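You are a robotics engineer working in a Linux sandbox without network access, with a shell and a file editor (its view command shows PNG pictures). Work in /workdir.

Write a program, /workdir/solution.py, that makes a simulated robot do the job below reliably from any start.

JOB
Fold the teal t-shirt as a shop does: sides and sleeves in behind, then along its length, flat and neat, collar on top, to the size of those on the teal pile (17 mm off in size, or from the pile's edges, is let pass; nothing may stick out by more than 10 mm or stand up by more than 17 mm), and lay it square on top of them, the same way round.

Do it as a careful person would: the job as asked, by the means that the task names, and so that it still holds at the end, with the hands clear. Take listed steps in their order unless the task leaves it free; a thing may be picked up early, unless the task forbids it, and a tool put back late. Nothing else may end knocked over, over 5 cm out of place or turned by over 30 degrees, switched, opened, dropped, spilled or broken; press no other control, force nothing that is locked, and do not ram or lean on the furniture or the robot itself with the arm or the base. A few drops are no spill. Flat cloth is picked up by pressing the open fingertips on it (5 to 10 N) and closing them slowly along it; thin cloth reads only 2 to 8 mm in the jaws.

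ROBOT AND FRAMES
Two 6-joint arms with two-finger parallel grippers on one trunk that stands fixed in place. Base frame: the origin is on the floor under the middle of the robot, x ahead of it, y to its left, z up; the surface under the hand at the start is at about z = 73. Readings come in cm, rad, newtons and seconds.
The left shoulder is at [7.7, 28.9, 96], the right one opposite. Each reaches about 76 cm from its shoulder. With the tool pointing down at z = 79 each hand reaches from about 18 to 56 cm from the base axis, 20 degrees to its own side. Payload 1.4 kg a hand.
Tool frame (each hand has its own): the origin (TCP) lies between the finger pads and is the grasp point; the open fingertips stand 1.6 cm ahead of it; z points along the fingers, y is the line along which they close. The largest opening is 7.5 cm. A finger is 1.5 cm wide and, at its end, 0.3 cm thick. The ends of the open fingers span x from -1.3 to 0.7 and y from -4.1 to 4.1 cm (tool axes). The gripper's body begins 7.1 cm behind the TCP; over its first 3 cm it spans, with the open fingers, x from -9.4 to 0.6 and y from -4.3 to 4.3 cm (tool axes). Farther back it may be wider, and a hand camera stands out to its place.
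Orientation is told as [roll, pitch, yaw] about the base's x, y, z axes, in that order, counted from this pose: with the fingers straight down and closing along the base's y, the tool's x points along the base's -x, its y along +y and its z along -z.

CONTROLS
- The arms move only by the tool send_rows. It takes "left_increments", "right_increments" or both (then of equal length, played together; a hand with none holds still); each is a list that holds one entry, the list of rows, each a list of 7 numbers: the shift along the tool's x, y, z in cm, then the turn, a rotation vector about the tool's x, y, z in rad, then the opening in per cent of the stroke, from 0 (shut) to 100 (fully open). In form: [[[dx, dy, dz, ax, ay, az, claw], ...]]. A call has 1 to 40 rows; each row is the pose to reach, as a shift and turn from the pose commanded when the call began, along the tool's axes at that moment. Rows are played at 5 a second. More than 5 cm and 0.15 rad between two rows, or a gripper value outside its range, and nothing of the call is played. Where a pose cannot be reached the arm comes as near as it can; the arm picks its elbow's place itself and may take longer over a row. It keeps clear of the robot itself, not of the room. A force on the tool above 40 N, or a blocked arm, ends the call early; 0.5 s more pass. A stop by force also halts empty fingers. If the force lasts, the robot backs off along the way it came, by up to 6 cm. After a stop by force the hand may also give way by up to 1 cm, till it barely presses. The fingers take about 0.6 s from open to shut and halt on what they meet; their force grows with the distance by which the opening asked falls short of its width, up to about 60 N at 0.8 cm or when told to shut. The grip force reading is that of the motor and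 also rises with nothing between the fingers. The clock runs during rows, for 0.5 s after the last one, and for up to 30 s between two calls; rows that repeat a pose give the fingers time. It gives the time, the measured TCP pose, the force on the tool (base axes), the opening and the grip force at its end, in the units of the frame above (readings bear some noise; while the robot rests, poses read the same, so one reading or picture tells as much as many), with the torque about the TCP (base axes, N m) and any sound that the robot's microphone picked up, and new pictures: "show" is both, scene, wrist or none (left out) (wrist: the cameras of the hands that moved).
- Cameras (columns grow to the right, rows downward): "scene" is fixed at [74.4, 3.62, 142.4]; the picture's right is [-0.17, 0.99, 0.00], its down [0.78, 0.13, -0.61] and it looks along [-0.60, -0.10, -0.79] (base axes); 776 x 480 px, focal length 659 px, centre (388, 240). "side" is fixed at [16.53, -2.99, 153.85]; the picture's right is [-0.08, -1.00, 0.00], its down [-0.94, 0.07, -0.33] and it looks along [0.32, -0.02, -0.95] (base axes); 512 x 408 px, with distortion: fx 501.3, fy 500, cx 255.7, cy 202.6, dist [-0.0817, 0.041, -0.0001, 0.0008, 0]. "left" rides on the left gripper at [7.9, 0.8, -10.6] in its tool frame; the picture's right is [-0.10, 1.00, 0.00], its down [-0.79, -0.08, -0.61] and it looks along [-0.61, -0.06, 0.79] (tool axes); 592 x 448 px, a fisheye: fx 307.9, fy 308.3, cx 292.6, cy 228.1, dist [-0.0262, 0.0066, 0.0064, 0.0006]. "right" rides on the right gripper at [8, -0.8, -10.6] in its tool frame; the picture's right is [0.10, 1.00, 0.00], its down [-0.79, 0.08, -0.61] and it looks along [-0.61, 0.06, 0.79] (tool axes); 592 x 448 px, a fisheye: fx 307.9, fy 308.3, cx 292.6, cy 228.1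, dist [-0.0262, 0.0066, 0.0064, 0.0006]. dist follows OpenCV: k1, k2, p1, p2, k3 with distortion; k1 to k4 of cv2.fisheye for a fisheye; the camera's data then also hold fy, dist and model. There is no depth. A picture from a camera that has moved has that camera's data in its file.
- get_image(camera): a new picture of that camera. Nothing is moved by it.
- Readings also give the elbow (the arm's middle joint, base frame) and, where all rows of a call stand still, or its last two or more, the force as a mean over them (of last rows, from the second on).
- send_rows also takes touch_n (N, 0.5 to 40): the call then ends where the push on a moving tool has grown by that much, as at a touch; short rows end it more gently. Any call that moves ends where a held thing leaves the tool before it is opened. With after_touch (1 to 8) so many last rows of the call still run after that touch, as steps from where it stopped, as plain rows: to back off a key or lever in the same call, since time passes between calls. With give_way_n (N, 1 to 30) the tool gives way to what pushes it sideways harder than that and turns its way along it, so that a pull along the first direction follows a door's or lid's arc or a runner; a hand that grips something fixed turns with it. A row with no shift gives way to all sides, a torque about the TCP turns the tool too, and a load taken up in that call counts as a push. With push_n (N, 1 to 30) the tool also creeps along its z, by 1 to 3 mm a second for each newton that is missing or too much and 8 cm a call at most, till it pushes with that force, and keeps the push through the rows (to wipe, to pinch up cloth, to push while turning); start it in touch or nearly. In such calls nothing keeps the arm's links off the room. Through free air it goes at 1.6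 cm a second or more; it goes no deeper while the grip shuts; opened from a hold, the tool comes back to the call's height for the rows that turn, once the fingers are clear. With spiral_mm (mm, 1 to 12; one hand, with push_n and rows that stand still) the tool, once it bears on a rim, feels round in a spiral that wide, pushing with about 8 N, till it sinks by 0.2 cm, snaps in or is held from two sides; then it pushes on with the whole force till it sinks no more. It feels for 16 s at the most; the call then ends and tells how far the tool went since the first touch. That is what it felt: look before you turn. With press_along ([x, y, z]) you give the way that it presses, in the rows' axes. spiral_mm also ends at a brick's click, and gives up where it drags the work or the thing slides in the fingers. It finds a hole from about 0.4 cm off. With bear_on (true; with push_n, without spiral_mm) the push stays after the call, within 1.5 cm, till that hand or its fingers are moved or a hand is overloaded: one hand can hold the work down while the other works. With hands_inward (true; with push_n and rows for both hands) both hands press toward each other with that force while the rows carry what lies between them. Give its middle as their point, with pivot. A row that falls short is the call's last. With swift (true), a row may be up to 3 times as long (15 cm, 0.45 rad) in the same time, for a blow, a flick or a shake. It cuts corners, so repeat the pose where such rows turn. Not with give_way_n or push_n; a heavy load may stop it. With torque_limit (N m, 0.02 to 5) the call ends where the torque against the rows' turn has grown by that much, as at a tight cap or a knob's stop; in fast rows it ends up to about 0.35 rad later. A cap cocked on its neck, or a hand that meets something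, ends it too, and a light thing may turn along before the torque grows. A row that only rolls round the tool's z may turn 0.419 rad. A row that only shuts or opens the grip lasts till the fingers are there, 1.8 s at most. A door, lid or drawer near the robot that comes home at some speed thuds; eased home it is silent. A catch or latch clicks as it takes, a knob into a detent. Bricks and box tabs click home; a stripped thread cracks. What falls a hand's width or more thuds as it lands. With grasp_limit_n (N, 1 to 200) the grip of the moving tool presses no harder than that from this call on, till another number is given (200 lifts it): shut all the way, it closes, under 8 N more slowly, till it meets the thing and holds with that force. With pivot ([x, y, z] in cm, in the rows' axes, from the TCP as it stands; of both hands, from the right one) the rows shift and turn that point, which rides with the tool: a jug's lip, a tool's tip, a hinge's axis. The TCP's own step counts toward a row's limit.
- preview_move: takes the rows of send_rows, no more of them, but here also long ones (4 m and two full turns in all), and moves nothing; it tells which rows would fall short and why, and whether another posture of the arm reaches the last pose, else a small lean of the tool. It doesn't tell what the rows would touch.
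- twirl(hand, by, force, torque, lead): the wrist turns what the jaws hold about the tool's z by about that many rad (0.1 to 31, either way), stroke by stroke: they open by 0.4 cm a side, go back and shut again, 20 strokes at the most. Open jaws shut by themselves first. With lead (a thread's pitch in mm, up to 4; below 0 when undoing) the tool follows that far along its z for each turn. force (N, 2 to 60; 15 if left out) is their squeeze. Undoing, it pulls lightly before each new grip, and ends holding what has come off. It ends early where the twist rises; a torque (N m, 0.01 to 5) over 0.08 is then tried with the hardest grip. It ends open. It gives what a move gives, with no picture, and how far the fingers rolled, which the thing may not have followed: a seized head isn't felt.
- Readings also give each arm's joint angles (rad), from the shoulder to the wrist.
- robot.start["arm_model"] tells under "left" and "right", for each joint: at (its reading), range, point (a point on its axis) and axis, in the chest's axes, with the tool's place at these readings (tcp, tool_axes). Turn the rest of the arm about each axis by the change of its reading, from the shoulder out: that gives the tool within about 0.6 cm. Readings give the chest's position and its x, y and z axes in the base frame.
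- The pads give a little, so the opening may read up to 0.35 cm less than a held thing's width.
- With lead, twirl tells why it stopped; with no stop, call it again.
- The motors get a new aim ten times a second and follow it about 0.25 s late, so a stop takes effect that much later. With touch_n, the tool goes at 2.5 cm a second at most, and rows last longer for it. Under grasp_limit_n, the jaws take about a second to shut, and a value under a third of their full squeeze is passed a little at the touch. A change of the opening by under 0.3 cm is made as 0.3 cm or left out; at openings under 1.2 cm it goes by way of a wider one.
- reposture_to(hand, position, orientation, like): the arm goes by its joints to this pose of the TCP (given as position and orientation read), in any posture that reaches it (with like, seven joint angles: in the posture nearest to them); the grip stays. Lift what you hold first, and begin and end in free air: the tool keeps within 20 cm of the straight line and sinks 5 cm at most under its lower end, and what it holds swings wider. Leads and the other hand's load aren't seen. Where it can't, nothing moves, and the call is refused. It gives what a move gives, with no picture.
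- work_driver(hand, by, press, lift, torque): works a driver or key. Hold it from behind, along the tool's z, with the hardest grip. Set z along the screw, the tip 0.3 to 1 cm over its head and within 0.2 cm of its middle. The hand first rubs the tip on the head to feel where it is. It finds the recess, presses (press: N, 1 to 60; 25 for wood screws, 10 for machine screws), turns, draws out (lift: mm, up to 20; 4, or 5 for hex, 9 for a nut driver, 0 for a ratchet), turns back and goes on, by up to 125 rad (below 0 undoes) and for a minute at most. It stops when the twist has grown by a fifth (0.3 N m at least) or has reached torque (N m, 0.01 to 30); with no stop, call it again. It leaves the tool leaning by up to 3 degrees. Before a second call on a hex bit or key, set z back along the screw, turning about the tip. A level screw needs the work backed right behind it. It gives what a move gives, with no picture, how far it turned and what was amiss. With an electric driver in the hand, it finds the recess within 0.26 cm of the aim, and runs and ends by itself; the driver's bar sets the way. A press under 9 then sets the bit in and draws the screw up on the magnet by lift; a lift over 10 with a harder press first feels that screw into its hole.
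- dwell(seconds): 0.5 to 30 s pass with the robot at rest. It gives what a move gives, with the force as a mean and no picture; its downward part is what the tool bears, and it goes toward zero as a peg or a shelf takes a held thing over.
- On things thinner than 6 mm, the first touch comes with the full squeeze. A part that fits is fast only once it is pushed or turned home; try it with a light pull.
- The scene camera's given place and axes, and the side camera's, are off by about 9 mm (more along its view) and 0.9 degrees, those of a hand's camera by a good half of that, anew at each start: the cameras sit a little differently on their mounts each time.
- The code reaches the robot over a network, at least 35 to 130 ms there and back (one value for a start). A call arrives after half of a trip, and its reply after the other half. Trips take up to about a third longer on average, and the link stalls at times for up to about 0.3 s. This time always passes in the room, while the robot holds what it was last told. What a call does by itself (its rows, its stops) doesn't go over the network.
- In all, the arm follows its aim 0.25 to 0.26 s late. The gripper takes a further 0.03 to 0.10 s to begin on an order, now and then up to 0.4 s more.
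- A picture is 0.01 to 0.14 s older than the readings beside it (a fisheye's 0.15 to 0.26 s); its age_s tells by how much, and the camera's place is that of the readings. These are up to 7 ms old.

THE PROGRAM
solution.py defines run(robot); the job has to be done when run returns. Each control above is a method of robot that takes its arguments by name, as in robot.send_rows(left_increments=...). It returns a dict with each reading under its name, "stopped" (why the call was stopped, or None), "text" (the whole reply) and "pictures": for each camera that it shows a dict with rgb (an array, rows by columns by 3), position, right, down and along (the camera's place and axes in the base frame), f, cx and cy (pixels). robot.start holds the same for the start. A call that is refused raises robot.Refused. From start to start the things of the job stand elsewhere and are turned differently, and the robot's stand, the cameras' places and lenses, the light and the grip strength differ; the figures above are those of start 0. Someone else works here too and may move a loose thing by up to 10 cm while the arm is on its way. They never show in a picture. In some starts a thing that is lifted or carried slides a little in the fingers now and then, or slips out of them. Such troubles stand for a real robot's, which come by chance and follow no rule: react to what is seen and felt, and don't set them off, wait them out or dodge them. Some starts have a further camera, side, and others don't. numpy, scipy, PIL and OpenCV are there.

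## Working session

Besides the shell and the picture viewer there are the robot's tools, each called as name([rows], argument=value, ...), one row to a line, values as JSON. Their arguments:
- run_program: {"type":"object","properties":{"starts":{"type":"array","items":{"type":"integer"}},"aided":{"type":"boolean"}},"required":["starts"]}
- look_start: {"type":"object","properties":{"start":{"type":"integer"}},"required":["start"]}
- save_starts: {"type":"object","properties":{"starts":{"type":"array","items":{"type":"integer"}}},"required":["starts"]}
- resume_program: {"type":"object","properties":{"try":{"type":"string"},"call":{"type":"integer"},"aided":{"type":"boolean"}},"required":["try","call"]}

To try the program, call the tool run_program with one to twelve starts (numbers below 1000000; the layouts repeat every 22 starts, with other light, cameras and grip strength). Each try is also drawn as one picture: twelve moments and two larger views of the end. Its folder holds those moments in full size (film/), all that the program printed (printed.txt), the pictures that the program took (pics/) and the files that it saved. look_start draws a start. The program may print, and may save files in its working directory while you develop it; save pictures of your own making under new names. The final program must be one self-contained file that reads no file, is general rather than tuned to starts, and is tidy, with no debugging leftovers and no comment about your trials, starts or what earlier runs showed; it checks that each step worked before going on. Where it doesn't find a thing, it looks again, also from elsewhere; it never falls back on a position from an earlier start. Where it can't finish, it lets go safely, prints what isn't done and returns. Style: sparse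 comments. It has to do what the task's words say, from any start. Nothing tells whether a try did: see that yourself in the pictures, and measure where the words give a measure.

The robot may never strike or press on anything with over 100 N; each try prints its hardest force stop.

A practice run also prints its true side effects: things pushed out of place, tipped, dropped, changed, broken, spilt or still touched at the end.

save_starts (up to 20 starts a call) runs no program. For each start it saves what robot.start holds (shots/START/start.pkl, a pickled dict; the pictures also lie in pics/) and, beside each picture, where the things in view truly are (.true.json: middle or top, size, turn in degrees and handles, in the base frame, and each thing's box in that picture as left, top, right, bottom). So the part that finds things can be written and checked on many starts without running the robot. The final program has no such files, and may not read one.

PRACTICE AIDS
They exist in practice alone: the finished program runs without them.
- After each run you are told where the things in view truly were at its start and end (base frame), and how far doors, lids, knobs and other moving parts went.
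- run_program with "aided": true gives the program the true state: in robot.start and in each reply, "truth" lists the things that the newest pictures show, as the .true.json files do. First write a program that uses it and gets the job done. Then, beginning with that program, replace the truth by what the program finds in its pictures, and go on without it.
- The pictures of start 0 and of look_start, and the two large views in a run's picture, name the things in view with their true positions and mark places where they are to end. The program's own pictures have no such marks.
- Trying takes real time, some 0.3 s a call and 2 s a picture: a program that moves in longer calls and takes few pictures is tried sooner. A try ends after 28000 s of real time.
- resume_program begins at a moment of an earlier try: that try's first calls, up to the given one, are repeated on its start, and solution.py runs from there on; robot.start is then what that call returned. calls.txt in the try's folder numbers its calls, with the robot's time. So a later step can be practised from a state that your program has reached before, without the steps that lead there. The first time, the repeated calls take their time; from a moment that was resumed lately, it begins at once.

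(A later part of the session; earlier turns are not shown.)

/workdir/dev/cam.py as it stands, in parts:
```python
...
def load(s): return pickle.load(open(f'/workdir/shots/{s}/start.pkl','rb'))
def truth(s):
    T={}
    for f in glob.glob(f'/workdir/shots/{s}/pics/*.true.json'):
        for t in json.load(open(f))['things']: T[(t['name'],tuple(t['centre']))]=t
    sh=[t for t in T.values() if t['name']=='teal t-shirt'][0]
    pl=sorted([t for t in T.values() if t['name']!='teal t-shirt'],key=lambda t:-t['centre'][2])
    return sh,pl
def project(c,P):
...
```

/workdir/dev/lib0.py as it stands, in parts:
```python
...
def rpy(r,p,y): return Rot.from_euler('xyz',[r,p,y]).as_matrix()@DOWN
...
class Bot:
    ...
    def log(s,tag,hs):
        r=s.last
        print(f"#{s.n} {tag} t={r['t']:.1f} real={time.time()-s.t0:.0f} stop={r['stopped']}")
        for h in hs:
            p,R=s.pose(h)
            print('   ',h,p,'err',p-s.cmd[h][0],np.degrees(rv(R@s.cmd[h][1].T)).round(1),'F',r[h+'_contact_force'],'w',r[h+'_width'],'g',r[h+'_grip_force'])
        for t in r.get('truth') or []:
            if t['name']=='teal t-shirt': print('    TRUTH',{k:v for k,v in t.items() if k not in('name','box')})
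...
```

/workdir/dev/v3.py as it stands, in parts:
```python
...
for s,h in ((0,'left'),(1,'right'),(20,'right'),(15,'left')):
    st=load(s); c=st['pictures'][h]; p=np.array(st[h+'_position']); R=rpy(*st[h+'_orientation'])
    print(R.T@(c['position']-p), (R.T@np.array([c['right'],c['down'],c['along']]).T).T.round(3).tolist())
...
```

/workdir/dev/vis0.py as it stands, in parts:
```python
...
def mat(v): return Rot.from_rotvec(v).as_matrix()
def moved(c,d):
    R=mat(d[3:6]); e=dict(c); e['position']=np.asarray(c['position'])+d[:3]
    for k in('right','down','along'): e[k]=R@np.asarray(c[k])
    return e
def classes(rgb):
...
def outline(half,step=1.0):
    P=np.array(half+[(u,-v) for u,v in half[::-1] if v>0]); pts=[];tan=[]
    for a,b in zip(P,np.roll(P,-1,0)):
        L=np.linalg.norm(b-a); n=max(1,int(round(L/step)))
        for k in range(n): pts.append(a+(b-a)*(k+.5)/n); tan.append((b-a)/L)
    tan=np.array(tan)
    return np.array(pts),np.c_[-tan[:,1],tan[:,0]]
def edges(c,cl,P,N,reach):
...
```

run_program(starts=[15,19,6,13], aided=true)

```text
start 15: the program ran to its end; ended at 35 s after 24 calls; force stops 0; side effects: none; picture: runs/004_start15/film.png
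truly, at the start (base frame, cm): teal t-shirt middle [43.4, -6.4, 73.2], its own corners (two of the hem, then the upper outer ends) [[19.3, -21.6, 73.2], [21.3, 11.6, 73.2], [56.5, 18.0, 73.3], [53.3, -32.3, 73.3]], the middle of its top edge [63.7, -7.7, 73.2], 100% lying open; folded teal t-shirt middle [49.0, 42.5, 76.1], turned -81.0 degrees; folded teal t-shirt middle [50.4, 42.5, 74.0], turned -84.0 degrees
truly, at the end (base frame, cm): teal t-shirt middle [43.4, -6.4, 73.2], its own corners (two of the hem, then the upper outer ends) [[19.3, -21.6, 73.2], [21.3, 11.6, 73.2], [56.5, 18.0, 73.3], [53.3, -32.3, 73.3]], the middle of its top edge [63.7, -7.7, 73.2], 100% lying open; folded teal t-shirt middle [49.0, 42.5, 76.1], turned -81.0 degrees; folded teal t-shirt middle [50.4, 42.5, 74.0], turned -84.0 degrees
  81.8 ] err [-0.92 -0.16 -1.06] [-0.7  2.3 -0.6] F [-0.2, 0.3, -2.9] w 7.5 g 0.0
    TRUTH {'centre': [43.4, -6.4, 73.2], 'corners': [[21.3, 11.6, 73.2], [19.3, -21.6, 73.2], [53.3, -32.3, 73.3], [56.5, 18.0, 73.3]], 'top_z': 73.8, 'own_corners': [[19.3, -21.6, 73.2], [21.3, 11.6, 73.2], [56.5, 18.0, 73.3], [53.3, -32.3, 73.3]], 'lies_open': 1.0, 'neck': [63.7, -7.7, 73.2]}
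#21  t=31.6 real=64 stop=None
    left [45.8  10.89 82.77] err [-0.28  0.73 -0.9 ] [ 1.5  1.8 -0.4] F [9.2, -3.4, -0.6] w 7.5 g 0.0
    right [ 36.1  -26.27  81.76] err [-0.39 -0.11 -0.42] [-0.6  1.9 -0.5] F [4.7, 2.0, -1.6] w 7.5 g 0.1
    TRUTH {'centre': [43.4, -6.4, 73.2], 'corners': [[21.3, 11.6, 73.2], [19.3, -21.6, 73.2], [53.3, -32.3, 73.3], [56.5, 18.0, 73.3]], 'top_z': 73.8, 'own_corners': [[19.3, -21.6, 73.2], [21.3, 11.6, 73.2], [56.5, 18.0, 73.3], [53.3, -32.3, 73.3]], 'lies_open': 1.0, 'neck': [63.7, -7.7, 73.2]}
#22  t=33.2 real=69 stop=None
    left [37.88 23.05 81.06] err [-0.45  0.19 -0.53] [1.2 2.1 1. ] F [8.5, -2.1, -2.0] w 7.5 g 0.0
    right [ 38.48 -15.92  89.61] err [0.31 0.09 0.38] [ 0.8 -1.8  1.2] F [-7.0, -3.6, -1.1] w 7.5 g 0.0
    TRUTH {'centre': [43.4, -6.4, 73.2], 'corners': [[21.3, 11.6, 73.2], [19.3, -21.6, 73.2], [53.3, -32.3, 73.3], [56.5, 18.0, 73.3]], 'top_z': 73.8, 'own_corners': [[19.3, -21.6, 73.2], [21.3, 11.6, 73.2], [56.5, 18.0, 73.3], [53.3, -32.3, 73.3]], 'lies_open': 1.0, 'neck': [63.7, -7.7, 73.2]}
#23  t=34.0 real=71 stop=None
    left [38.12 22.41 81.42] err [-0.49  0.71 -1.42] [ 1.   1.4 -0.1] F [0.8, 1.0, -4.7] w 7.5 g 0.1
    right [ 37.36 -16.86  88.37] err [-0.22  0.2   0.5 ] [-0.1  0.4  0.2] F [2.1, 1.8, 1.8] w 7.5 g 0.1
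    TRUTH {'centre': [43.4, -6.4, 73.2], 'corners': [[21.3, 11.6, 73.2], [19.3, -21.6, 73.2], [53.3, -32.3, 73.3], [56.5, 18.0, 73.3]], 'top_z': 73.8, 'own_corners': [[19.3, -21.6, 73.2], [21.3, 11.6, 73.2], [56.5, 18.0, 73.3], [53.3, -32.3, 73.3]], 'lies_open': 1.0, 'neck': [63.7, -7.7, 73.2]}
#24  t=35.0 real=72 stop=None
    left [38.27 22.54 81.45] err [-0.18  0.19 -0.69] [1.  1.1 0.2] F [6.0, -2.3, -1.5] w 7.5 g 0.0
    right [ 37.53 -17.75  87.93] err [-0.11  0.17  0.06] [-0.2  0.5 -0.7] F [2.2, 2.4, 0.9] w 7.5 g 0.2
    TRUTH {'centre': [43.4, -6.4, 73.2], 'corners': [[21.3, 11.6, 73.2], [19.3, -21.6, 73.2], [53.3, -32.3, 73.3], [56.5, 18.0, 73.3]], 'top_z': 73.8, 'own_corners': [[19.3, -21.6, 73.2], [21.3, 11.6, 73.2], [56.5, 18.0, 73.3], [53.3, -32.3, 73.3]], 'lies_open': 1.0, 'neck': [63.7, -7.7, 73.2]}

start 19: the program ran to its end; ended at 35 s after 24 calls; force stops 0; side effects: none; picture: runs/004_start19/film.png
truly, at the start (base frame, cm): teal t-shirt middle [43.3, -3.4, 73.2], its own corners (two of the hem, then the upper outer ends) [[17.4, -15.3, 73.2], [23.7, 17.3, 73.2], [59.4, 19.2, 73.3], [49.8, -30.4, 73.3]], the middle of its top edge [63.2, -7.3, 73.2], 100% lying open; folded teal t-shirt middle [34.0, 49.2, 76.1], turned -59.0 degrees; folded teal t-shirt middle [35.2, 48.7, 74.0], turned -62.0 degrees
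truly, at the end (base frame, cm): teal t-shirt middle [43.3, -3.4, 73.2], its own corners (two of the hem, then the upper outer ends) [[17.4, -15.3, 73.2], [23.7, 17.3, 73.2], [59.4, 19.2, 73.3], [49.8, -30.4, 73.3]], the middle of its top edge [63.2, -7.3, 73.2], 100% lying open; folded teal t-shirt middle [34.0, 49.2, 76.1], turned -59.0 degrees; folded teal t-shirt middle [35.2, 48.7, 74.0], turned -62.0 degrees
 [-0.81  0.   -0.93] [-0.6  1.9 -0.7] F [0.6, 0.8, -3.6] w 7.51 g 0.1
    TRUTH {'centre': [43.3, -3.4, 73.2], 'corners': [[23.7, 17.3, 73.2], [17.4, -15.3, 73.2], [49.8, -30.4, 73.3], [59.4, 19.2, 73.3]], 'top_z': 73.8, 'own_corners': [[17.4, -15.3, 73.2], [23.7, 17.3, 73.2], [59.4, 19.2, 73.3], [49.8, -30.4, 73.3]], 'lies_open': 1.0, 'neck': [63.2, -7.3, 73.2]}
#21  t=31.2 real=63 stop=None
    left [45.58 10.98 82.6 ] err [-0.5   0.82 -1.07] [ 1.3  2.1 -0.3] F [6.6, -1.5, -1.6] w 7.51 g 0.1
    right [ 36.26 -26.11  81.87] err [-0.23  0.05 -0.31] [-0.7  1.4 -0.7] F [4.9, 2.1, -1.4] w 7.51 g 0.0
    TRUTH {'centre': [43.3, -3.4, 73.2], 'corners': [[23.7, 17.3, 73.2], [17.4, -15.3, 73.2], [49.8, -30.4, 73.3], [59.4, 19.2, 73.3]], 'top_z': 73.8, 'own_corners': [[17.4, -15.3, 73.2], [23.7, 17.3, 73.2], [59.4, 19.2, 73.3], [49.8, -30.4, 73.3]], 'lies_open': 1.0, 'neck': [63.2, -7.3, 73.2]}
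#22  t=32.8 real=69 stop=None
    left [37.82 23.07 81.03] err [-0.51  0.21 -0.56] [1. 2. 1.] F [9.3, -1.4, -1.0] w 7.51 g 0.1
    right [ 38.38 -16.09  89.56] err [ 0.21 -0.08  0.33] [ 0.6 -1.5  1. ] F [-7.4, -2.7, -0.8] w 7.51 g 0.0
    TRUTH {'centre': [43.3, -3.4, 73.2], 'corners': [[23.7, 17.3, 73.2], [17.4, -15.3, 73.2], [49.8, -30.4, 73.3], [59.4, 19.2, 73.3]], 'top_z': 73.8, 'own_corners': [[17.4, -15.3, 73.2], [23.7, 17.3, 73.2], [59.4, 19.2, 73.3], [49.8, -30.4, 73.3]], 'lies_open': 1.0, 'neck': [63.2, -7.3, 73.2]}
#23  t=33.6 real=70 stop=None
    left [38.02 22.26 81.44] err [-0.59  0.56 -1.4 ] [ 0.9  1.4 -0.3] F [-0.9, 1.0, -5.0] w 7.51 g 0.0
    right [ 37.21 -16.93  88.28] err [-0.37  0.13  0.41] [-0.4  0.8  0.2] F [2.9, 2.9, 1.4] w 7.51 g 0.0
    TRUTH {'centre': [43.3, -3.4, 73.2], 'corners': [[23.7, 17.3, 73.2], [17.4, -15.3, 73.2], [49.8, -30.4, 73.3], [59.4, 19.2, 73.3]], 'top_z': 73.8, 'own_corners': [[17.4, -15.3, 73.2], [23.7, 17.3, 73.2], [59.4, 19.2, 73.3], [49.8, -30.4, 73.3]], 'lies_open': 1.0, 'neck': [63.2, -7.3, 73.2]}
#24  t=34.5 real=72 stop=None
    left [38.16 22.38 81.45] err [-0.29  0.03 -0.69] [ 0.8  1.2 -0.1] F [5.8, -2.6, -2.6] w 7.51 g 0.0
    right [ 37.57 -17.69  88.01] err [-0.07  0.23  0.14] [-0.3  0.4 -0.6] F [5.0, 2.9, 2.2] w 7.51 g 0.0
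    TRUTH {'centre': [43.3, -3.4, 73.2], 'corners': [[23.7, 17.3, 73.2], [17.4, -15.3, 73.2], [49.8, -30.4, 73.3], [59.4, 19.2, 73.3]], 'top_z': 73.8, 'own_corners': [[17.4, -15.3, 73.2], [23.7, 17.3, 73.2], [59.4, 19.2, 73.3], [49.8, -30.4, 73.3]], 'lies_open': 1.0, 'neck': [63.2, -7.3, 73.2]}

start 6: the program ran to its end; ended at 36 s after 24 calls; force stops 0; side effects: none; picture: runs/004_start6/film.png
truly, at the start (base frame, cm): teal t-shirt middle [50.6, 0.9, 73.2], its own corners (two of the hem, then the upper outer ends) [[25.8, -13.2, 73.2], [29.3, 19.9, 73.2], [64.7, 24.8, 73.3], [59.4, -25.4, 73.3]], the middle of its top edge [70.8, -1.2, 73.2], 100% lying open; folded teal t-shirt middle [46.9, 41.3, 76.1], turned -78.0 degrees; folded teal t-shirt middle [48.3, 41.4, 74.0], turned -80.0 degrees
truly, at the end (base frame, cm): teal t-shirt middle [50.6, 0.9, 73.2], its own corners (two of the hem, then the upper outer ends) [[25.8, -13.2, 73.2], [29.3, 19.9, 73.2], [64.7, 24.8, 73.3], [59.4, -25.4, 73.3]], the middle of its top edge [70.8, -1.2, 73.2], 100% lying open; folded teal t-shirt middle [46.9, 41.3, 76.1], turned -78.0 degrees; folded teal t-shirt middle [48.3, 41.4, 74.0], turned -80.0 degrees
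.31  82.06] err [-0.79 -0.15 -0.8 ] [-0.9  1.8 -0.8] F [1.2, 0.1, -2.5] w 7.5 g 0.0
    TRUTH {'centre': [50.6, 0.9, 73.2], 'corners': [[29.3, 19.9, 73.2], [25.8, -13.2, 73.2], [59.4, -25.4, 73.3], [64.7, 24.8, 73.3]], 'top_z': 73.8, 'own_corners': [[25.8, -13.2, 73.2], [29.3, 19.9, 73.2], [64.7, 24.8, 73.3], [59.4, -25.4, 73.3]], 'lies_open': 1.0, 'neck': [70.8, -1.2, 73.2]}
#21  t=32.1 real=64 stop=None
    left [46.15 10.65 83.82] err [0.07 0.49 0.15] [ 0.6  0.6 -0.2] F [4.8, -1.5, 2.4] w 7.5 g 0.0
    right [ 36.2  -26.27  81.94] err [-0.29 -0.11 -0.24] [-0.9  1.5 -0.8] F [6.4, 1.8, -1.9] w 7.5 g 0.1
    TRUTH {'centre': [50.6, 0.9, 73.2], 'corners': [[29.3, 19.9, 73.2], [25.8, -13.2, 73.2], [59.4, -25.4, 73.3], [64.7, 24.8, 73.3]], 'top_z': 73.8, 'own_corners': [[25.8, -13.2, 73.2], [29.3, 19.9, 73.2], [64.7, 24.8, 73.3], [59.4, -25.4, 73.3]], 'lies_open': 1.0, 'neck': [70.8, -1.2, 73.2]}
#22  t=33.7 real=70 stop=None
    left [37.96 22.82 81.09] err [-0.37 -0.04 -0.5 ] [1.1 2.1 0.8] F [9.1, -2.0, -1.5] w 7.5 g 0.1
    right [ 38.59 -16.25  89.46] err [ 0.42 -0.24  0.23] [ 0.2 -1.6  1. ] F [-8.0, -4.2, -2.4] w 7.5 g 0.1
    TRUTH {'centre': [50.6, 0.9, 73.2], 'corners': [[29.3, 19.9, 73.2], [25.8, -13.2, 73.2], [59.4, -25.4, 73.3], [64.7, 24.8, 73.3]], 'top_z': 73.8, 'own_corners': [[25.8, -13.2, 73.2], [29.3, 19.9, 73.2], [64.7, 24.8, 73.3], [59.4, -25.4, 73.3]], 'lies_open': 1.0, 'neck': [70.8, -1.2, 73.2]}
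#23  t=34.6 real=71 stop=None
    left [38.01 22.18 81.41] err [-0.6   0.48 -1.43] [ 0.9  1.7 -0.3] F [-0.8, 0.6, -4.4] w 7.5 g 0.1
    right [ 37.37 -16.99  88.3 ] err [-0.21  0.07  0.43] [-0.7  0.8  0.3] F [2.3, 2.7, 1.7] w 7.5 g 0.1
    TRUTH {'centre': [50.6, 0.9, 73.2], 'corners': [[29.3, 19.9, 73.2], [25.8, -13.2, 73.2], [59.4, -25.4, 73.3], [64.7, 24.8, 73.3]], 'top_z': 73.8, 'own_corners': [[25.8, -13.2, 73.2], [29.3, 19.9, 73.2], [64.7, 24.8, 73.3], [59.4, -25.4, 73.3]], 'lies_open': 1.0, 'neck': [70.8, -1.2, 73.2]}
#24  t=35.6 real=73 stop=None
    left [38.11 22.34 81.45] err [-0.34 -0.01 -0.69] [ 1.   1.6 -0.1] F [5.0, -0.8, -2.7] w 7.5 g 0.1
    right [ 37.57 -17.8   88.02] err [-0.07  0.12  0.15] [-0.7  0.8 -0.5] F [4.3, 2.3, 0.6] w 7.5 g 0.0
    TRUTH {'centre': [50.6, 0.9, 73.2], 'corners': [[29.3, 19.9, 73.2], [25.8, -13.2, 73.2], [59.4, -25.4, 73.3], [64.7, 24.8, 73.3]], 'top_z': 73.8, 'own_corners': [[25.8, -13.2, 73.2], [29.3, 19.9, 73.2], [64.7, 24.8, 73.3], [59.4, -25.4, 73.3]], 'lies_open': 1.0, 'neck': [70.8, -1.2, 73.2]}

start 13: the program ran to its end; ended at 34 s after 24 calls; force stops 0; side effects: none; picture: runs/004_start13/film.png
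truly, at the start (base frame, cm): teal t-shirt middle [46.5, 0.6, 73.2], its own corners (two of the hem, then the upper outer ends) [[25.5, -18.7, 73.2], [21.5, 14.4, 73.2], [54.9, 27.0, 73.3], [60.9, -23.1, 73.3]], the middle of its top edge [66.6, 3.0, 73.2], 100% lying open; folded teal t-shirt middle [44.0, 42.0, 76.1], turned -63.0 degrees; folded teal t-shirt middle [45.2, 41.4, 74.0], turned -65.0 degrees
truly, at the end (base frame, cm): teal t-shirt middle [46.5, 0.6, 73.2], its own corners (two of the hem, then the upper outer ends) [[25.5, -18.7, 73.2], [21.5, 14.4, 73.2], [54.9, 27.0, 73.3], [60.9, -23.1, 73.3]], the middle of its top edge [66.6, 3.0, 73.2], 100% lying open; folded teal t-shirt middle [44.0, 42.0, 76.1], turned -63.0 degrees; folded teal t-shirt middle [45.2, 41.4, 74.0], turned -65.0 degrees
  81.76] err [-0.86 -0.22 -1.1 ] [-1.  2. -1.] F [1.6, 1.2, -5.0] w 7.51 g 0.1
    TRUTH {'centre': [46.5, 0.6, 73.2], 'corners': [[54.9, 27.0, 73.3], [21.5, 14.4, 73.2], [25.5, -18.7, 73.2], [60.9, -23.1, 73.3]], 'top_z': 73.8, 'own_corners': [[25.5, -18.7, 73.2], [21.5, 14.4, 73.2], [54.9, 27.0, 73.3], [60.9, -23.1, 73.3]], 'lies_open': 1.0, 'neck': [66.6, 3.0, 73.2]}
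#21  t=30.7 real=61 stop=None
    left [45.53 10.98 82.43] err [-0.55  0.82 -1.24] [ 1.5  2.4 -0.5] F [7.0, -2.8, -1.2] w 7.51 g 0.1
    right [ 36.15 -26.36  81.69] err [-0.34 -0.2  -0.49] [-0.9  1.6 -1. ] F [5.7, 1.6, -1.6] w 7.51 g 0.1
    TRUTH {'centre': [46.5, 0.6, 73.2], 'corners': [[54.9, 27.0, 73.3], [21.5, 14.4, 73.2], [25.5, -18.7, 73.2], [60.9, -23.1, 73.3]], 'top_z': 73.8, 'own_corners': [[25.5, -18.7, 73.2], [21.5, 14.4, 73.2], [54.9, 27.0, 73.3], [60.9, -23.1, 73.3]], 'lies_open': 1.0, 'neck': [66.6, 3.0, 73.2]}
#22  t=32.4 real=66 stop=None
    left [37.51 22.94 80.78] err [-0.82  0.08 -0.81] [1.  2.4 0.5] F [8.7, -2.4, -2.9] w 7.51 g 0.0
    right [ 38.29 -16.58  89.29] err [ 0.12 -0.57  0.06] [ 0.2 -1.2  1.1] F [-7.3, -3.1, -0.4] w 7.51 g 0.0
    TRUTH {'centre': [46.5, 0.6, 73.2], 'corners': [[54.9, 27.0, 73.3], [21.5, 14.4, 73.2], [25.5, -18.7, 73.2], [60.9, -23.1, 73.3]], 'top_z': 73.8, 'own_corners': [[25.5, -18.7, 73.2], [21.5, 14.4, 73.2], [54.9, 27.0, 73.3], [60.9, -23.1, 73.3]], 'lies_open': 1.0, 'neck': [66.6, 3.0, 73.2]}
#23  t=33.2 real=67 stop=None
    left [37.94 22.33 81.18] err [-0.67  0.63 -1.66] [ 0.8  1.7 -0.3] F [0.5, 1.0, -4.8] w 7.51 g 0.2
    right [ 37.31 -17.18  88.06] err [-0.27 -0.12  0.19] [-0.6  0.4  0.5] F [2.5, 2.3, 2.3] w 7.51 g 0.0
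    TRUTH {'centre': [46.5, 0.6, 73.2], 'corners': [[54.9, 27.0, 73.3], [21.5, 14.4, 73.2], [25.5, -18.7, 73.2], [60.9, -23.1, 73.3]], 'top_z': 73.8, 'own_corners': [[25.5, -18.7, 73.2], [21.5, 14.4, 73.2], [54.9, 27.0, 73.3], [60.9, -23.1, 73.3]], 'lies_open': 1.0, 'neck': [66.6, 3.0, 73.2]}
#24  t=34.1 real=69 stop=None
    left [38.05 22.51 81.16] err [-0.4   0.16 -0.98] [ 0.9  1.6 -0.1] F [2.4, 0.3, -3.2] w 7.51 g 0.1
    right [ 37.47 -17.78  87.79] err [-0.17  0.14 -0.08] [-0.6  0.4 -0.4] F [4.4, 3.3, 1.1] w 7.51 g 0.1
    TRUTH {'centre': [46.5, 0.6, 73.2], 'corners': [[54.9, 27.0, 73.3], [21.5, 14.4, 73.2], [25.5, -18.7, 73.2], [60.9, -23.1, 73.3]], 'top_z': 73.8, 'own_corners': [[25.5, -18.7, 73.2], [21.5, 14.4, 73.2], [54.9, 27.0, 73.3], [60.9, -23.1, 73.3]], 'lies_open': 1.0, 'neck': [66.6, 3.0, 73.2]}
```

```bash
cd /workdir; for d in runs/*; do echo $d; stat -c '%y %n' $d/solution.py $d/printed.txt $d/film.png; grep '^#' $d/printed.txt | tail -1; done
```

```text
runs/003_start0
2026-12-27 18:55:54.278308286 +0000 runs/003_start0/solution.py
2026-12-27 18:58:49.213246462 +0000 runs/003_start0/printed.txt
1970-01-01 00:00:00.000000000 +0000 runs/003_start0/film.png
#7 up t=22.1 real=174 stop=None
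runs/004_start13
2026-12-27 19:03:41.174686897 +0000 runs/004_start13/solution.py
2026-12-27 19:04:51.017259685 +0000 runs/004_start13/printed.txt
1970-01-01 00:00:00.000000000 +0000 runs/004_start13/film.png
#24  t=34.1 real=69 stop=None
runs/004_start15
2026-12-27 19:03:42.404991814 +0000 runs/004_start15/solution.py
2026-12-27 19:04:55.731658573 +0000 runs/004_start15/printed.txt
1970-01-01 00:00:00.000000000 +0000 runs/004_start15/film.png
#24  t=35.0 real=72 stop=None
runs/004_start19
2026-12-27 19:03:42.564686494 +0000 runs/004_start19/solution.py
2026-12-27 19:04:55.142261678 +0000 runs/004_start19/printed.txt
1970-01-01 00:00:00.000000000 +0000 runs/004_start19/film.png
#24  t=34.5 real=72 stop=None
runs/004_start6
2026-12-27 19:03:42.227719164 +0000 runs/004_start6/solution.py
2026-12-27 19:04:55.965491239 +0000 runs/004_start6/printed.txt
1970-01-01 00:00:00.000000000 +0000 runs/004_start6/film.png
#24  t=35.6 real=73 stop=None
```

```bash
cd /workdir; cat > dev/f1.py <<'E'
import sys; sys.path.insert(0,'/workdir/dev')
from cam import *; from kin import *; from vis0 import *
np.set_printoptions(precision=2,suppress=True,linewidth=180)
K=[0,1,3,4,5,6]
for s,h in ((15,'left'),(6,'right')):
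    L=pickle.load(open(f'/workdir/runs/004_start{s}/log.pkl','rb'))
    A=Arm(L[0]['arm_model'][h]); qp=np.array(L[0][h+'_joint angles'])[K]
    print(s,h)
    for r in L[1:]:
        q=np.array(r[h+'_joint angles'])[K]; qc,e=A.ik(*r['cmd'][h],q); p,R=A.fk(q)
        print(np.degrees(q-qp).round(1),'lag',np.degrees(qc-q).round(2),round(e,1),'fk',p-r[h+'_position'],round(np.hypot(p[0]-6,abs(p[1])-30))); qp=q
E
python3 dev/f1.py
```

```text
15 left
[-16.4  27.1 -15.6 -24.8   1.5 -88.8] lag [-0.32  1.27 -0.96 -1.74 -1.25 -2.57] 0.0 fk [-0.03 -0.01 -0.01] 50
[-0.4  0.4 -1.2 -0.2 -0.4 -2.2] lag [-0.37  1.48 -1.   -0.96 -0.97 -0.83] 0.0 fk [ 0.03 -0.01  0.04] 50
[ 0.  -0.1  0.1  0.   0.  -0.1] lag [-0.58  0.86  0.09 -1.48 -1.01 -0.91] 0.0 fk [-0.03 -0.04  0.03] 50
[ 10.3 -21.9  30.    6.8  -1.3  -2.5] lag [ 0.42 -1.77  0.99  1.04 -0.82 -0.35] 0.0 fk [ 0.02  0.03 -0.02] 35
[-0.2 -2.6 -2.5  5.5  0.  -0.1] lag [ 0.14 -1.36 -1.04  2.2  -0.82 -0.69] 0.0 fk [0.04 0.   0.03] 35
[-0.1 -0.1 -0.1  0.9  0.  -0.4] lag [-0.3  -0.83 -0.8   0.74 -0.82 -0.84] 0.0 fk [ 0.02 -0.    0.01] 35
[  1.6  19.9 -22.3   0.8  -0.1  15.2] lag [ 0.67  1.54 -1.61  0.73 -0.7   2.12] 0.0 fk [-0.04  0.05 -0.03] 42
[-0.3  0.1 -1.3  0.8  0.   0.8] lag [-0.39  1.32 -1.13  0.92 -0.7  -0.03] 0.0 fk [-0.   -0.03  0.02] 42
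[ 0.   0.8 -3.1  2.   0.   0.1] lag [-0.13  1.49 -1.06  0.98 -0.7   0.11] 0.0 fk [-0.02  0.02 -0.01] 43
[-30.8   0.5 -11.7  11.2   0.3   1.1] lag [ 0.15  1.19 -0.06  0.28 -0.99  0.55] 0.0 fk [ 0.03 -0.02 -0.01] 44
[-0.2 -1.3  2.9  0.4  0.  -0.1] lag [-0.06 -2.55  1.7   0.32 -0.99  0.29] 0.0 fk [-0.   -0.01  0.04] 43
[-0.1 -0.4  0.1  0.   0.   0. ] lag [-0.39 -1.8   1.47  0.09 -0.98 -0.16] 0.0 fk [ 0.02 -0.03  0.05] 43
[  9.1   6.8   2.3 -14.5  -0.1   0.3] lag [ 0.06  0.21  0.8  -1.45 -0.57  0.8 ] 0.0 fk [-0.03  0.06 -0.04] 46
[-0.2  0.1 -2.3  0.7  0.   0. ] lag [-0.33  0.41 -0.54  1.15 -0.62  0.2 ] 0.0 fk [0.05 0.05 0.04] 47
[ 0.3  0.9 -2.9  1.1  0.   0.3] lag [ 0.32  1.12 -0.43  1.2  -0.53  0.84] 0.0 fk [ 0.01  0.05 -0.05] 48
[ 6.7 -0.1 -3.5  1.5 -0.1  2.3] lag [-0.1  -2.1   0.49  0.2  -0.15  0.76] 0.0 fk [-0.   -0.03  0.05] 49
[-0.1  2.9 -8.6  2.1  0.   0. ] lag [-0.34  1.23  0.03  0.99 -0.21  0.41] 0.0 fk [ 0.    0.01 -0.05] 51
[0.  0.3 0.  0.2 0.  0. ] lag [-0.35  0.94  0.9  -0.17 -0.22  0.4 ] 0.0 fk [ 0.04 -0.01 -0.  ] 51
[10.4 -1.3  9.6  0.3 -0.3 45.1] lag [ 0.09 -0.94  1.11  0.65 -0.59  0.73] 0.0 fk [ 0.    0.03 -0.05] 46
[ 0.7 -0.3  4.  -0.4  0.   0.9] lag [ 0.3  -2.08  0.93 -1.36 -0.55  0.77] 0.0 fk [-0.01 -0.   -0.03] 44
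[ 0.3  0.   0.  -0.2  0.   0.3] lag [ 0.42 -1.75  0.77 -1.36 -0.52  0.88] 0.0 fk [-0.01  0.01 -0.04] 44
[-12.6 -20.7  41.5 -17.6   0.2  -6. ] lag [-0.05 -1.61  0.79 -1.39 -0.7  -1.02] 0.0 fk [-0.    0.    0.02] 33
[ 1.  -0.3 -0.6  0.3  0.  -0.1] lag [ 0.58 -1.61 -1.41  1.4  -0.7   0.7 ] 0.0 fk [-0.05  0.03 -0.  ] 33
[-0.3  0.  -0.1 -0.1  0.   0. ] lag [-0.03 -1.48  0.3  -0.22 -0.7  -0.2 ] 0.0 fk [-0.04  0.04 -0.01] 33
6 right
[-26.3  16.1  -7.5  -6.9   0.1 -42.7] lag [ 0.07  0.7  -0.63 -0.95 -0.52 -0.77] 0.0 fk [-0.03 -0.04 -0.03] 38
[-0.6  0.7 -1.  -0.1  0.1 -0.9] lag [-0.38  1.15 -0.97 -0.73 -0.57 -0.98] 0.0 fk [ 0.01 -0.02 -0.  ] 38
[-0.4  0.  -0.1  0.   0.  -0.4] lag [-0.37  0.84 -0.   -1.26 -0.58 -0.98] 0.0 fk [-0.01 -0.01  0.04] 38
[ 22.6   8.4  -7.4  -4.   -0.1 -19.1] lag [ 0.14  1.73 -1.76 -0.61 -0.59 -1.09] 0.0 fk [0.   0.01 0.03] 43
[ 0.  -0.2 -0.5  1.6  0.  -0.2] lag [ 0.4  -2.17 -1.25  1.81 -0.58 -0.66] 0.0 fk [ 0.01 -0.03 -0.05] 42
[ 0.5 -1.7  0.2  0.3  0.   0. ] lag [ 0.37 -1.92  0.91  0.6  -0.55 -0.17] 0.0 fk [ 0.04  0.   -0.01] 42
[-11.5  -2.5   5.9   0.2  -0.1 -11.5] lag [-0.1  -1.62  0.46  0.39 -0.41 -1.54] 0.0 fk [0.04 0.01 0.03] 40
[ 0.7 -0.6  2.6 -0.5  0.  -0.2] lag [ 0.48 -2.07  1.3  -1.49 -0.41 -0.1 ] 0.0 fk [0.05 0.06 0.03] 39
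[-0.3 -0.4  1.3 -0.7  0.  -0.2] lag [ 0.13 -1.98  0.93 -1.43 -0.41 -0.51] 0.0 fk [-0.01 -0.    0.04] 39
[-17.4 -13.1  20.9  -8.2   0.1  79.2] lag [-0.54 -1.7   0.92 -1.31 -0.53  1.01] 0.0 fk [-0.01 -0.    0.  ] 33
[-1.3 -1.4 -0.1  0.2  0.   0.1] lag [-0.56 -1.7   0.32  0.56 -0.53 -0.33] 0.0 fk [0.04 0.01 0.01] 33
[ 0.  -1.   1.4  0.   0.   0. ] lag [-0.64 -1.72  1.02 -0.52 -0.51 -0.41] 0.0 fk [-0.03  0.02  0.02] 32
[ -0.8  29.9 -38.1  -3.7   0.1 -49.8] lag [-0.51  1.54 -1.41  1.83 -0.35 -2.27] 0.0 fk [-0.03  0.01 -0.03] 48
[ 0.   0.9 -1.3  0.8  0.  -1.4] lag [-0.61  1.62 -1.06  1.   -0.37 -0.99] 0.0 fk [-0.03  0.02 -0.04] 48
[-0.7  0.  -0.4  0.3  0.  -0.6] lag [-0.53  1.61 -1.11  1.17 -0.47 -1.01] 0.0 fk [-0.    0.02 -0.02] 48
[  3.  -10.9  24.   -0.4  -0.1  76.9] lag [ 0.61 -1.87  0.5  -0.94 -0.53  1.28] 0.0 fk [ 0.01  0.01 -0.  ] 40
[ 0.  -1.   0.   0.3  0.   0.3] lag [ 0.35 -1.58 -1.32  1.33 -0.53  0.67] 0.0 fk [0.03 0.04 0.03] 41
[-0.3 -0.1 -0.6  0.7  0.   0. ] lag [ 0.14 -1.43 -1.82  1.62 -0.53  0.12] 0.0 fk [ 0.05 -0.04  0.02] 41
[ 10.7 -15.5  26.8 -10.6   0.  -85.5] lag [ 0.3  -1.65  1.03 -1.69 -0.52 -2.38] 0.0 fk [-0.01  0.02  0.01] 30
[-0.4 -0.1  0.1 -0.3  0.  -2.2] lag [-0.12 -1.19 -0.73 -0.05 -0.52 -1.03] 0.0 fk [ 0.   -0.02  0.01] 30
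[ 0.   0.   0.2 -0.6  0.   0. ] lag [ 0.01 -1.1   0.76 -1.22 -0.51 -0.9 ] 0.0 fk [ 0.   -0.03  0.03] 30
[ 11.9   1.7 -21.9  17.   -0.1  27.7] lag [ 0.31  0.99 -0.6   1.2  -0.41  1.36] 0.0 fk [ 0.02 -0.02  0.04] 35
[-0.4  0.   3.2 -0.6  0.   0.3] lag [-0.39 -0.27  1.27 -1.98 -0.41 -0.09] 0.0 fk [-0.   -0.03  0.02] 34
[-1.3  0.   0.7 -0.7  0.  -0.5] lag [-0.29 -0.8   1.39 -1.57 -0.4  -0.79] 0.0 fk [ 0.02 -0.02  0.01] 34
```

```bash
cd /workdir; cat >> dev/vis0.py <<'E'
HALF=[(0,0),(0,16.65),(26.4,16.62),(24.55,20.3),(34.15,26.1),(37.6,20.3),(40,15.9),(41.1,13.4),(43.65,6.9),(45,5.3),(43.75,2.8),(43.4,0)]
def wedge(sg):
    # finger seen from its camera, apex at (30,14)
    m=np.zeros((64*4,60*4),np.uint8)
    P=np.array([(-2,1.5),(0,0),(2.5,0.5),(6.5,16),(8,50),(-33,50),(-26,38)],float)*[sg,1]+[30,14]
    cv2.fillPoly(m,[((P+.5)*4-.5).round().astype(np.int32)],255)
    return cv2.GaussianBlur(cv2.resize(m,(60,64),interpolation=cv2.INTER_AREA).astype(np.float32),(0,0),0.8)[4:44,8:52]
def tips(c,p,R,w=7.5):
    g=-np.log(c['rgb'][...,1].astype(np.float32)+8); out=[]
    for sg in (1,-1):
        q=project(c,p+R@[0.7,-sg*(w/2+0.17),1.6]).round().astype(int); r=26
        win=g[q[1]-10-r:q[1]+30+r,q[0]-22-r:q[0]+22+r]
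        M=cv2.matchTemplate(win,wedge(sg),cv2.TM_CCOEFF_NORMED); y,x=np.unravel_index(M[1:-1,1:-1].argmax(),(2*r-1,2*r-1)); y+=1;x+=1
        sub=lambda a,b,c:(a-c)/(2*(a-2*b+c)-1e-9)
        out.append((q[0]+x-r+sub(*M[y,x-1:x+2]),q[1]+y-r+sub(*M[y-1:y+2,x]),M[y,x]))
    return np.array(out)
def mount(c,p,R,w=7.5):
    t=tips(c,p,R,w); P=p+np.array([[0.7,-w/2-0.17,1.6],[0.7,w/2+0.17,1.6]])@R.T
    f=lambda d: np.r_[(project(moved(c,np.r_[R@d[:3],R@d[3:]]),P)-t[:,:2]).ravel()/0.7,d[:3]/0.3,d[3:]/0.005]
    s=least_squares(f,np.zeros(6)); return s.x,t,s.cost
E
cat > dev/v4.py <<'E'
import sys; sys.path.insert(0,'/workdir/dev')
from cam import *; from vis0 import *; from kin import *
np.set_printoptions(precision=2,suppress=True,linewidth=180)
D=[]
for s in range(22):
    st=load(s)
    for h in ('left','right'):
        d,t,cost=mount(st['pictures'][h],np.array(st[h+'_position']),rpy(*st[h+'_orientation'])); D.append(np.r_[d[:3],np.degrees(d[3:]),t[:,2],cost])
D=np.array(D); print(D.mean(0),D.std(0),D.min(0),D.max(0),sep='\n')
pts,nrm=outline(HALF); K=[0,1,3,4,5,6]
for s in (15,6):
    L=pickle.load(open(f'/workdir/runs/004_start{s}/log.pkl','rb'))
    sh,pl=truth(s); oc=np.array(sh['own_corners']); o=(oc[0]+oc[1])/2; v=(oc[1]-oc[0])+oc[2]-oc[3]; v[2]=0; v/=np.linalg.norm(v); u=np.array([v[1],-v[0],0]); o[2]=73.4
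    P=o+pts[:,:1]*u+pts[:,1:]*v; N=nrm[:,:1]*u+nrm[:,1:]*v
    for h in ('left','right'):
        A=Arm(L[0]['arm_model'][h]); print(s,h); d=np.zeros(6)
        for r in [L[0]]+L[1::3]:
            c=r['pictures'][h]; p=np.array(r[h+'_position']); R=rpy(*r[h+'_orientation']); m,t,_=mount(c,p,R)
            c=moved(c,np.r_[R@m[:3],R@m[3:]]); cl=classes(c['rgb']); sig=np.r_[[1.0]*3,[0.06]*3]; d=d*0.5
            for reach in (40,30,15,8,4,3):
                g,e,n=edges(moved(c,d),cl,P,N,reach)
                f=lambda d: np.r_[((project(moved(c,d),P[g])-e[g])*n[g]).sum(1)/(reach/6+0.3),d/sig]
                d=least_squares(f,d,loss='cauchy').x
            rr=((e-project(moved(c,d),P))*n).sum(1)[g]
            tip=p+R@[0.4,0,1.6]; dt=d[:3]+(mat(d[3:])-np.eye(3))@(tip-c['position'])
            q=np.array(r[h+'_joint angles'])[K]; a,_,ps,ax=A.fk(q,True); J=np.vstack([np.cross(ax,tip-ps).T,ax.T])
            print(p.round(),'m',m[:3],'n',g.sum(),round(np.sqrt(np.mean(rr**2)),2),'tip',dt,'rot',np.degrees(d[3:]).round(1),'tool',np.degrees(R.T@d[3:]).round(1),'dq',np.degrees(np.linalg.solve(J,np.r_[dt,d[3:]])).round(1))
E
python3 dev/v4.py
```

```text
[ 0.03  0.07  0.23 -0.04  0.03  0.04  0.96  0.95  3.42]
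[0.36 0.27 0.45 0.1  0.06 0.19 0.02 0.03 2.78]
[-0.53 -0.51 -0.56 -0.27 -0.11 -0.29  0.9   0.81  0.09]
[ 0.84  0.63  1.44  0.16  0.17  0.67  0.99  0.99 15.7 ]
15 left
[33.  9. 94.] m [ 0.35 -0.3  -0.54] n 136 0.5 tip [-0.1  -0.51  0.75] rot [ 0.4 -3.5 -0.4] tool [-0.4 -3.5  0.4] dq [ 1.9 -2.4  1.  -1.3  2.4  1.5]
[54. 19. 82.] m [ 0.18 -0.13 -0.23] n 93 0.66 tip [-1.46 -0.73  1.7 ] rot [-0.2 -2.6  3.8] tool [-2.9 -0.1 -3.7] dq [ 1.8 -5.9  7.2 -3.7  2.   5.3]
[39. 17. 85.] m [ 0.27 -0.18 -0.55] n 79 0.45 tip [ 0.18 -0.48  0.7 ] rot [ 0.3 -4.4 -0.5] tool [-4.4  0.1  0.4] dq [ 1.7 -3.2  3.2 -3.7  2.3  1.2]
[44. 12. 84.] m [ 0.3  -0.17 -0.43] n 91 0.53 tip [-0.39  0.3   1.36] rot [ 0.  -3.9 -2.8] tool [-3.8 -1.1  2.7] dq [ 0.9 -6.2  7.5 -4.8  1.9 -1.9]
[50. 35. 90.] m [ 0.28 -0.28 -0.49] n 75 0.68 tip [-0.04  0.79  1.43] rot [ 2.2 -3.2 -0.8] tool [-3.7 -1.   0.8] dq [-0.1 -4.8  5.1 -3.6  2.  -1. ]
[52. 27. 83.] m [ 0.26 -0.26 -0.6 ] n 94 0.69 tip [0.03 0.1  0.84] rot [ 1.5 -3.2 -0.8] tool [-3.4 -1.   0.9] dq [ 0.6 -4.3  6.  -4.8  1.9 -0.3]
[54. 21. 86.] m [ 0.28 -0.25 -0.51] n 95 0.96 tip [-0.07 -0.22  0.87] rot [ 0.9 -3.3 -0.6] tool [-3.1 -1.3  0.9] dq [ 0.9 -4.8  7.1 -5.3  1.7 -0. ]
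[48. 11. 84.] m [ 0.3  -0.29 -0.5 ] n 83 0.84 tip [ 0.02 -0.27  0.43] rot [ 0.9 -4.2 -0.2] tool [-2.2 -3.6  0.4] dq [ 1.2 -4.7  7.3 -6.   2.6  0.8]
[38. 23. 81.] m [ 0.31 -0.26 -0.62] n 95 0.55 tip [-0.66 -0.19  0.43] rot [ 1.8 -2.9  0.1] tool [-2.4 -2.4 -0.2] dq [ 1.6 -3.8  4.6 -3.2  2.3  1.8]
15 right
[ 30. -15. 101.] m [-0.03  0.05  0.11] n 152 0.43 tip [ 0.03 -0.43  0.51] rot [-1.2  0.8  2.3] tool [ 1.2  0.8 -2.3] dq [-0.   1.2 -2.5  2.6  0.7 -2.3]
[ 43. -26.  90.] m [-0.01  0.07  0.14] n 123 0.79 tip [ 0.25 -0.18  0.38] rot [-0.   1.6  2.5] tool [-0.5  1.5 -2.5] dq [-0.1  2.  -3.9  3.4 -0.2 -2.6]
[ 45. -11.  87.] m [-0.03 -0.01  0.12] n 105 0.53 tip [ 0.55 -0.33  0.25] rot [-1.4  1.6  1.5] tool [-0.8  2.  -1.5] dq [-0.4  3.2 -5.9  4.8  0.4 -1.9]
[ 45. -21.  88.] m [-0.01 -0.    0.02] n 137 0.7 tip [0.   1.14 0.12] rot [-0.6  1.3  1.7] tool [-0.8  1.2 -1.7] dq [ 1.6  2.2 -3.7  3.   0.2 -0.1]
[ 39. -27.  87.] m [-0.03  0.12  0.14] n 67 0.48 tip [-0.46 -0.05  0.18] rot [0.  0.9 3.6] tool [ 0.6  0.7 -3.6] dq [ 0.3  0.1 -0.4  1.2  0.1 -3.2]
[ 53. -32.  83.] m [-0.09  0.06  0.14] n 67 0.52 tip [-0.22  0.36  0.4 ] rot [-0.1  1.1  0.5] tool [-0.3  1.  -0.5] dq [ 0.5  0.5 -1.7  2.3  0.1 -0. ]
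[ 46. -25.  81.] m [0.03 0.05 0.03] n 54 0.71 tip [-0.44 -0.24 -0.01] rot [-0.   0.7  3.5] tool [ 0.7  0.2 -3.5] dq [-0.1  0.3 -0.4  0.8  0.2 -3.5]
[ 36. -26.  82.] m [-0.02  0.01  0.05] n 89 0.46 tip [ 0.2  -0.31  0.3 ] rot [-0.2  0.6 -1.4] tool [-0.3  0.6  1.4] dq [-0.7  0.6 -1.6  1.7  0.1  0.7]
[ 38. -16.  90.] m [-0.07  0.02  0.12] n 122 0.6 tip [ 0.94 -0.42  0.57] rot [-0.2 -0.5  3.4] tool [ 0.3 -0.4 -3.4] dq [-0.6  0.9 -2.7  1.5  0.3 -3.9]
6 left
[36. 16. 94.] m [ 0.23  0.08 -0.09] n 151 0.45 tip [ 0.16 -0.38  0.56] rot [ 1.4 -5.4 -2.2] tool [-1.5 -5.4  2.1] dq [ 2.3 -3.8  3.2 -3.7  3.4  0.2]
[54. 18. 82.] m [ 0.2   0.12 -0.13] n 105 0.64 tip [-1.06 -0.92  1.53] rot [ 1.6 -3.4  2.9] tool [-4.   1.1 -2.3] dq [ 2.5 -4.9  6.2 -3.8  3.8  4.6]
[39. 17. 85.] m [ 0.26  0.13 -0.05] n 109 0.5 tip [ 0.64 -0.72  1.04] rot [ 1.2 -5.3 -2.2] tool [-5.4  1.   2.2] dq [ 2.4 -3.   2.3 -3.4  3.6  0.2]
[44. 12. 83.] m [ 0.26  0.14 -0.09] n 113 0.44 tip [ 0.47 -0.29  0.98] rot [ 1.3 -5.3 -4.2] tool [-5.5 -0.2  4.1] dq [ 1.9 -4.1  5.  -4.8  3.8 -2.3]
[50. 35. 89.] m [ 0.23  0.11 -0.09] n 126 0.65 tip [0.2  0.35 0.68] rot [ 3.2 -3.7 -2.2] tool [-4.8 -0.7  2.2] dq [ 0.9 -5.   7.3 -6.1  3.1 -1.3]
[53. 27. 84.] m [ 0.23  0.12 -0.06] n 109 0.73 tip [ 0.29 -0.18  0.88] rot [ 2.7 -4.2 -2. ] tool [-4.8 -0.8  2.3] dq [ 1.5 -4.7  6.8 -6.   3.1 -0.9]
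[54. 21. 86.] m [ 0.21  0.13 -0.04] n 107 0.42 tip [ 0.15 -0.46  1.04] rot [ 2.4 -4.3 -2. ] tool [-4.6 -0.9  2.5] dq [ 1.8 -5.   7.3 -5.9  3.3 -0.8]
[48. 11. 85.] m [ 0.23  0.12 -0.1 ] n 95 0.64 tip [ 0.52 -0.57  0.64] rot [ 1.5 -4.8 -1.5] tool [-2.8 -4.1  1.8] dq [ 1.7 -3.5  4.5 -4.9  3.3 -0.1]
[38. 23. 81.] m [ 0.22  0.11 -0.15] n 103 0.67 tip [-0.21 -0.02  0.57] rot [ 2.7 -3.4 -2.1] tool [-3.4 -2.8  1.9] dq [ 2.  -3.6  3.8 -2.9  3.4  0.1]
6 right
[ 32. -10.  97.] m [ 0.29 -0.18  0.39] n 140 0.43 tip [ 0.15 -1.29  0.27] rot [-4.1  3.9 -0.4] tool [4.1 4.  0.4] dq [-1.2  4.4 -5.8  7.   1.3 -0.8]
[ 43. -26.  90.] m [ 0.28 -0.17  0.36] n 135 0.64 tip [-0.08 -0.29  0.4 ] rot [-2.2  5.4 -0.2] tool [0.5 5.8 0.1] dq [ 0.2  5.8 -9.1  8.9  1.5  0.4]
[ 45. -12.  87.] m [ 0.29 -0.2   0.39] n 121 0.68 tip [-0.02 -1.3   0.17] rot [-4.5  4.3 -1.2] tool [-1.4  6.1  1. ] dq [-0.7  5.7 -9.3  9.6  1.9  0.4]
[ 45. -21.  88.] m [ 0.33 -0.2   0.43] n 94 0.47 tip [-0.18 -0.27  0.08] rot [-3.4  4.  -1. ] tool [-1.8  4.9  1. ] dq [ 0.5  5.1 -7.7  7.5  2.   1.5]
[ 39. -27.  87.] m [ 0.26 -0.21  0.39] n 55 0.31 tip [-0.43  0.28 -0.27] rot [-1.8  4.7  0.3] tool [ 4.2  2.8 -0.3] dq [ 1.3  3.9 -4.4  5.2  1.7  1.1]
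[ 54. -32.  83.] m [ 0.26 -0.21  0.39] n 60 0.48 tip [-1.1   0.73  0.41] rot [-0.9  5.4 -4.1] tool [0.5 5.7 3.8] dq [ 1.1  3.9 -8.1  9.7  2.   4.9]
[ 46. -26.  81.] m [ 0.31 -0.21  0.39] n 41 0.63 tip [-0.58 -0.34  0.09] rot [-1.1  5.2  0.8] tool [ 5.   1.6 -0.8] dq [ 0.   3.9 -6.6  7.9  1.  -0.7]
[ 36. -26.  82.] m [ 0.3  -0.19  0.35] n 102 0.75 tip [-0.04 -0.5   0.24] rot [-2.8  5.3 -3.4] tool [-0.9  5.9  3.4] dq [-0.4  5.1 -7.   7.7  1.5  3. ]
[ 39. -16.  89.] m [ 0.28 -0.17  0.4 ] n 128 0.4 tip [ 0.62 -1.05  0.35] rot [-2.9  3.3  0.4] tool [ 1.6  4.1 -0.5] dq [-1.   4.4 -6.8  6.5  1.4 -1.5]
```

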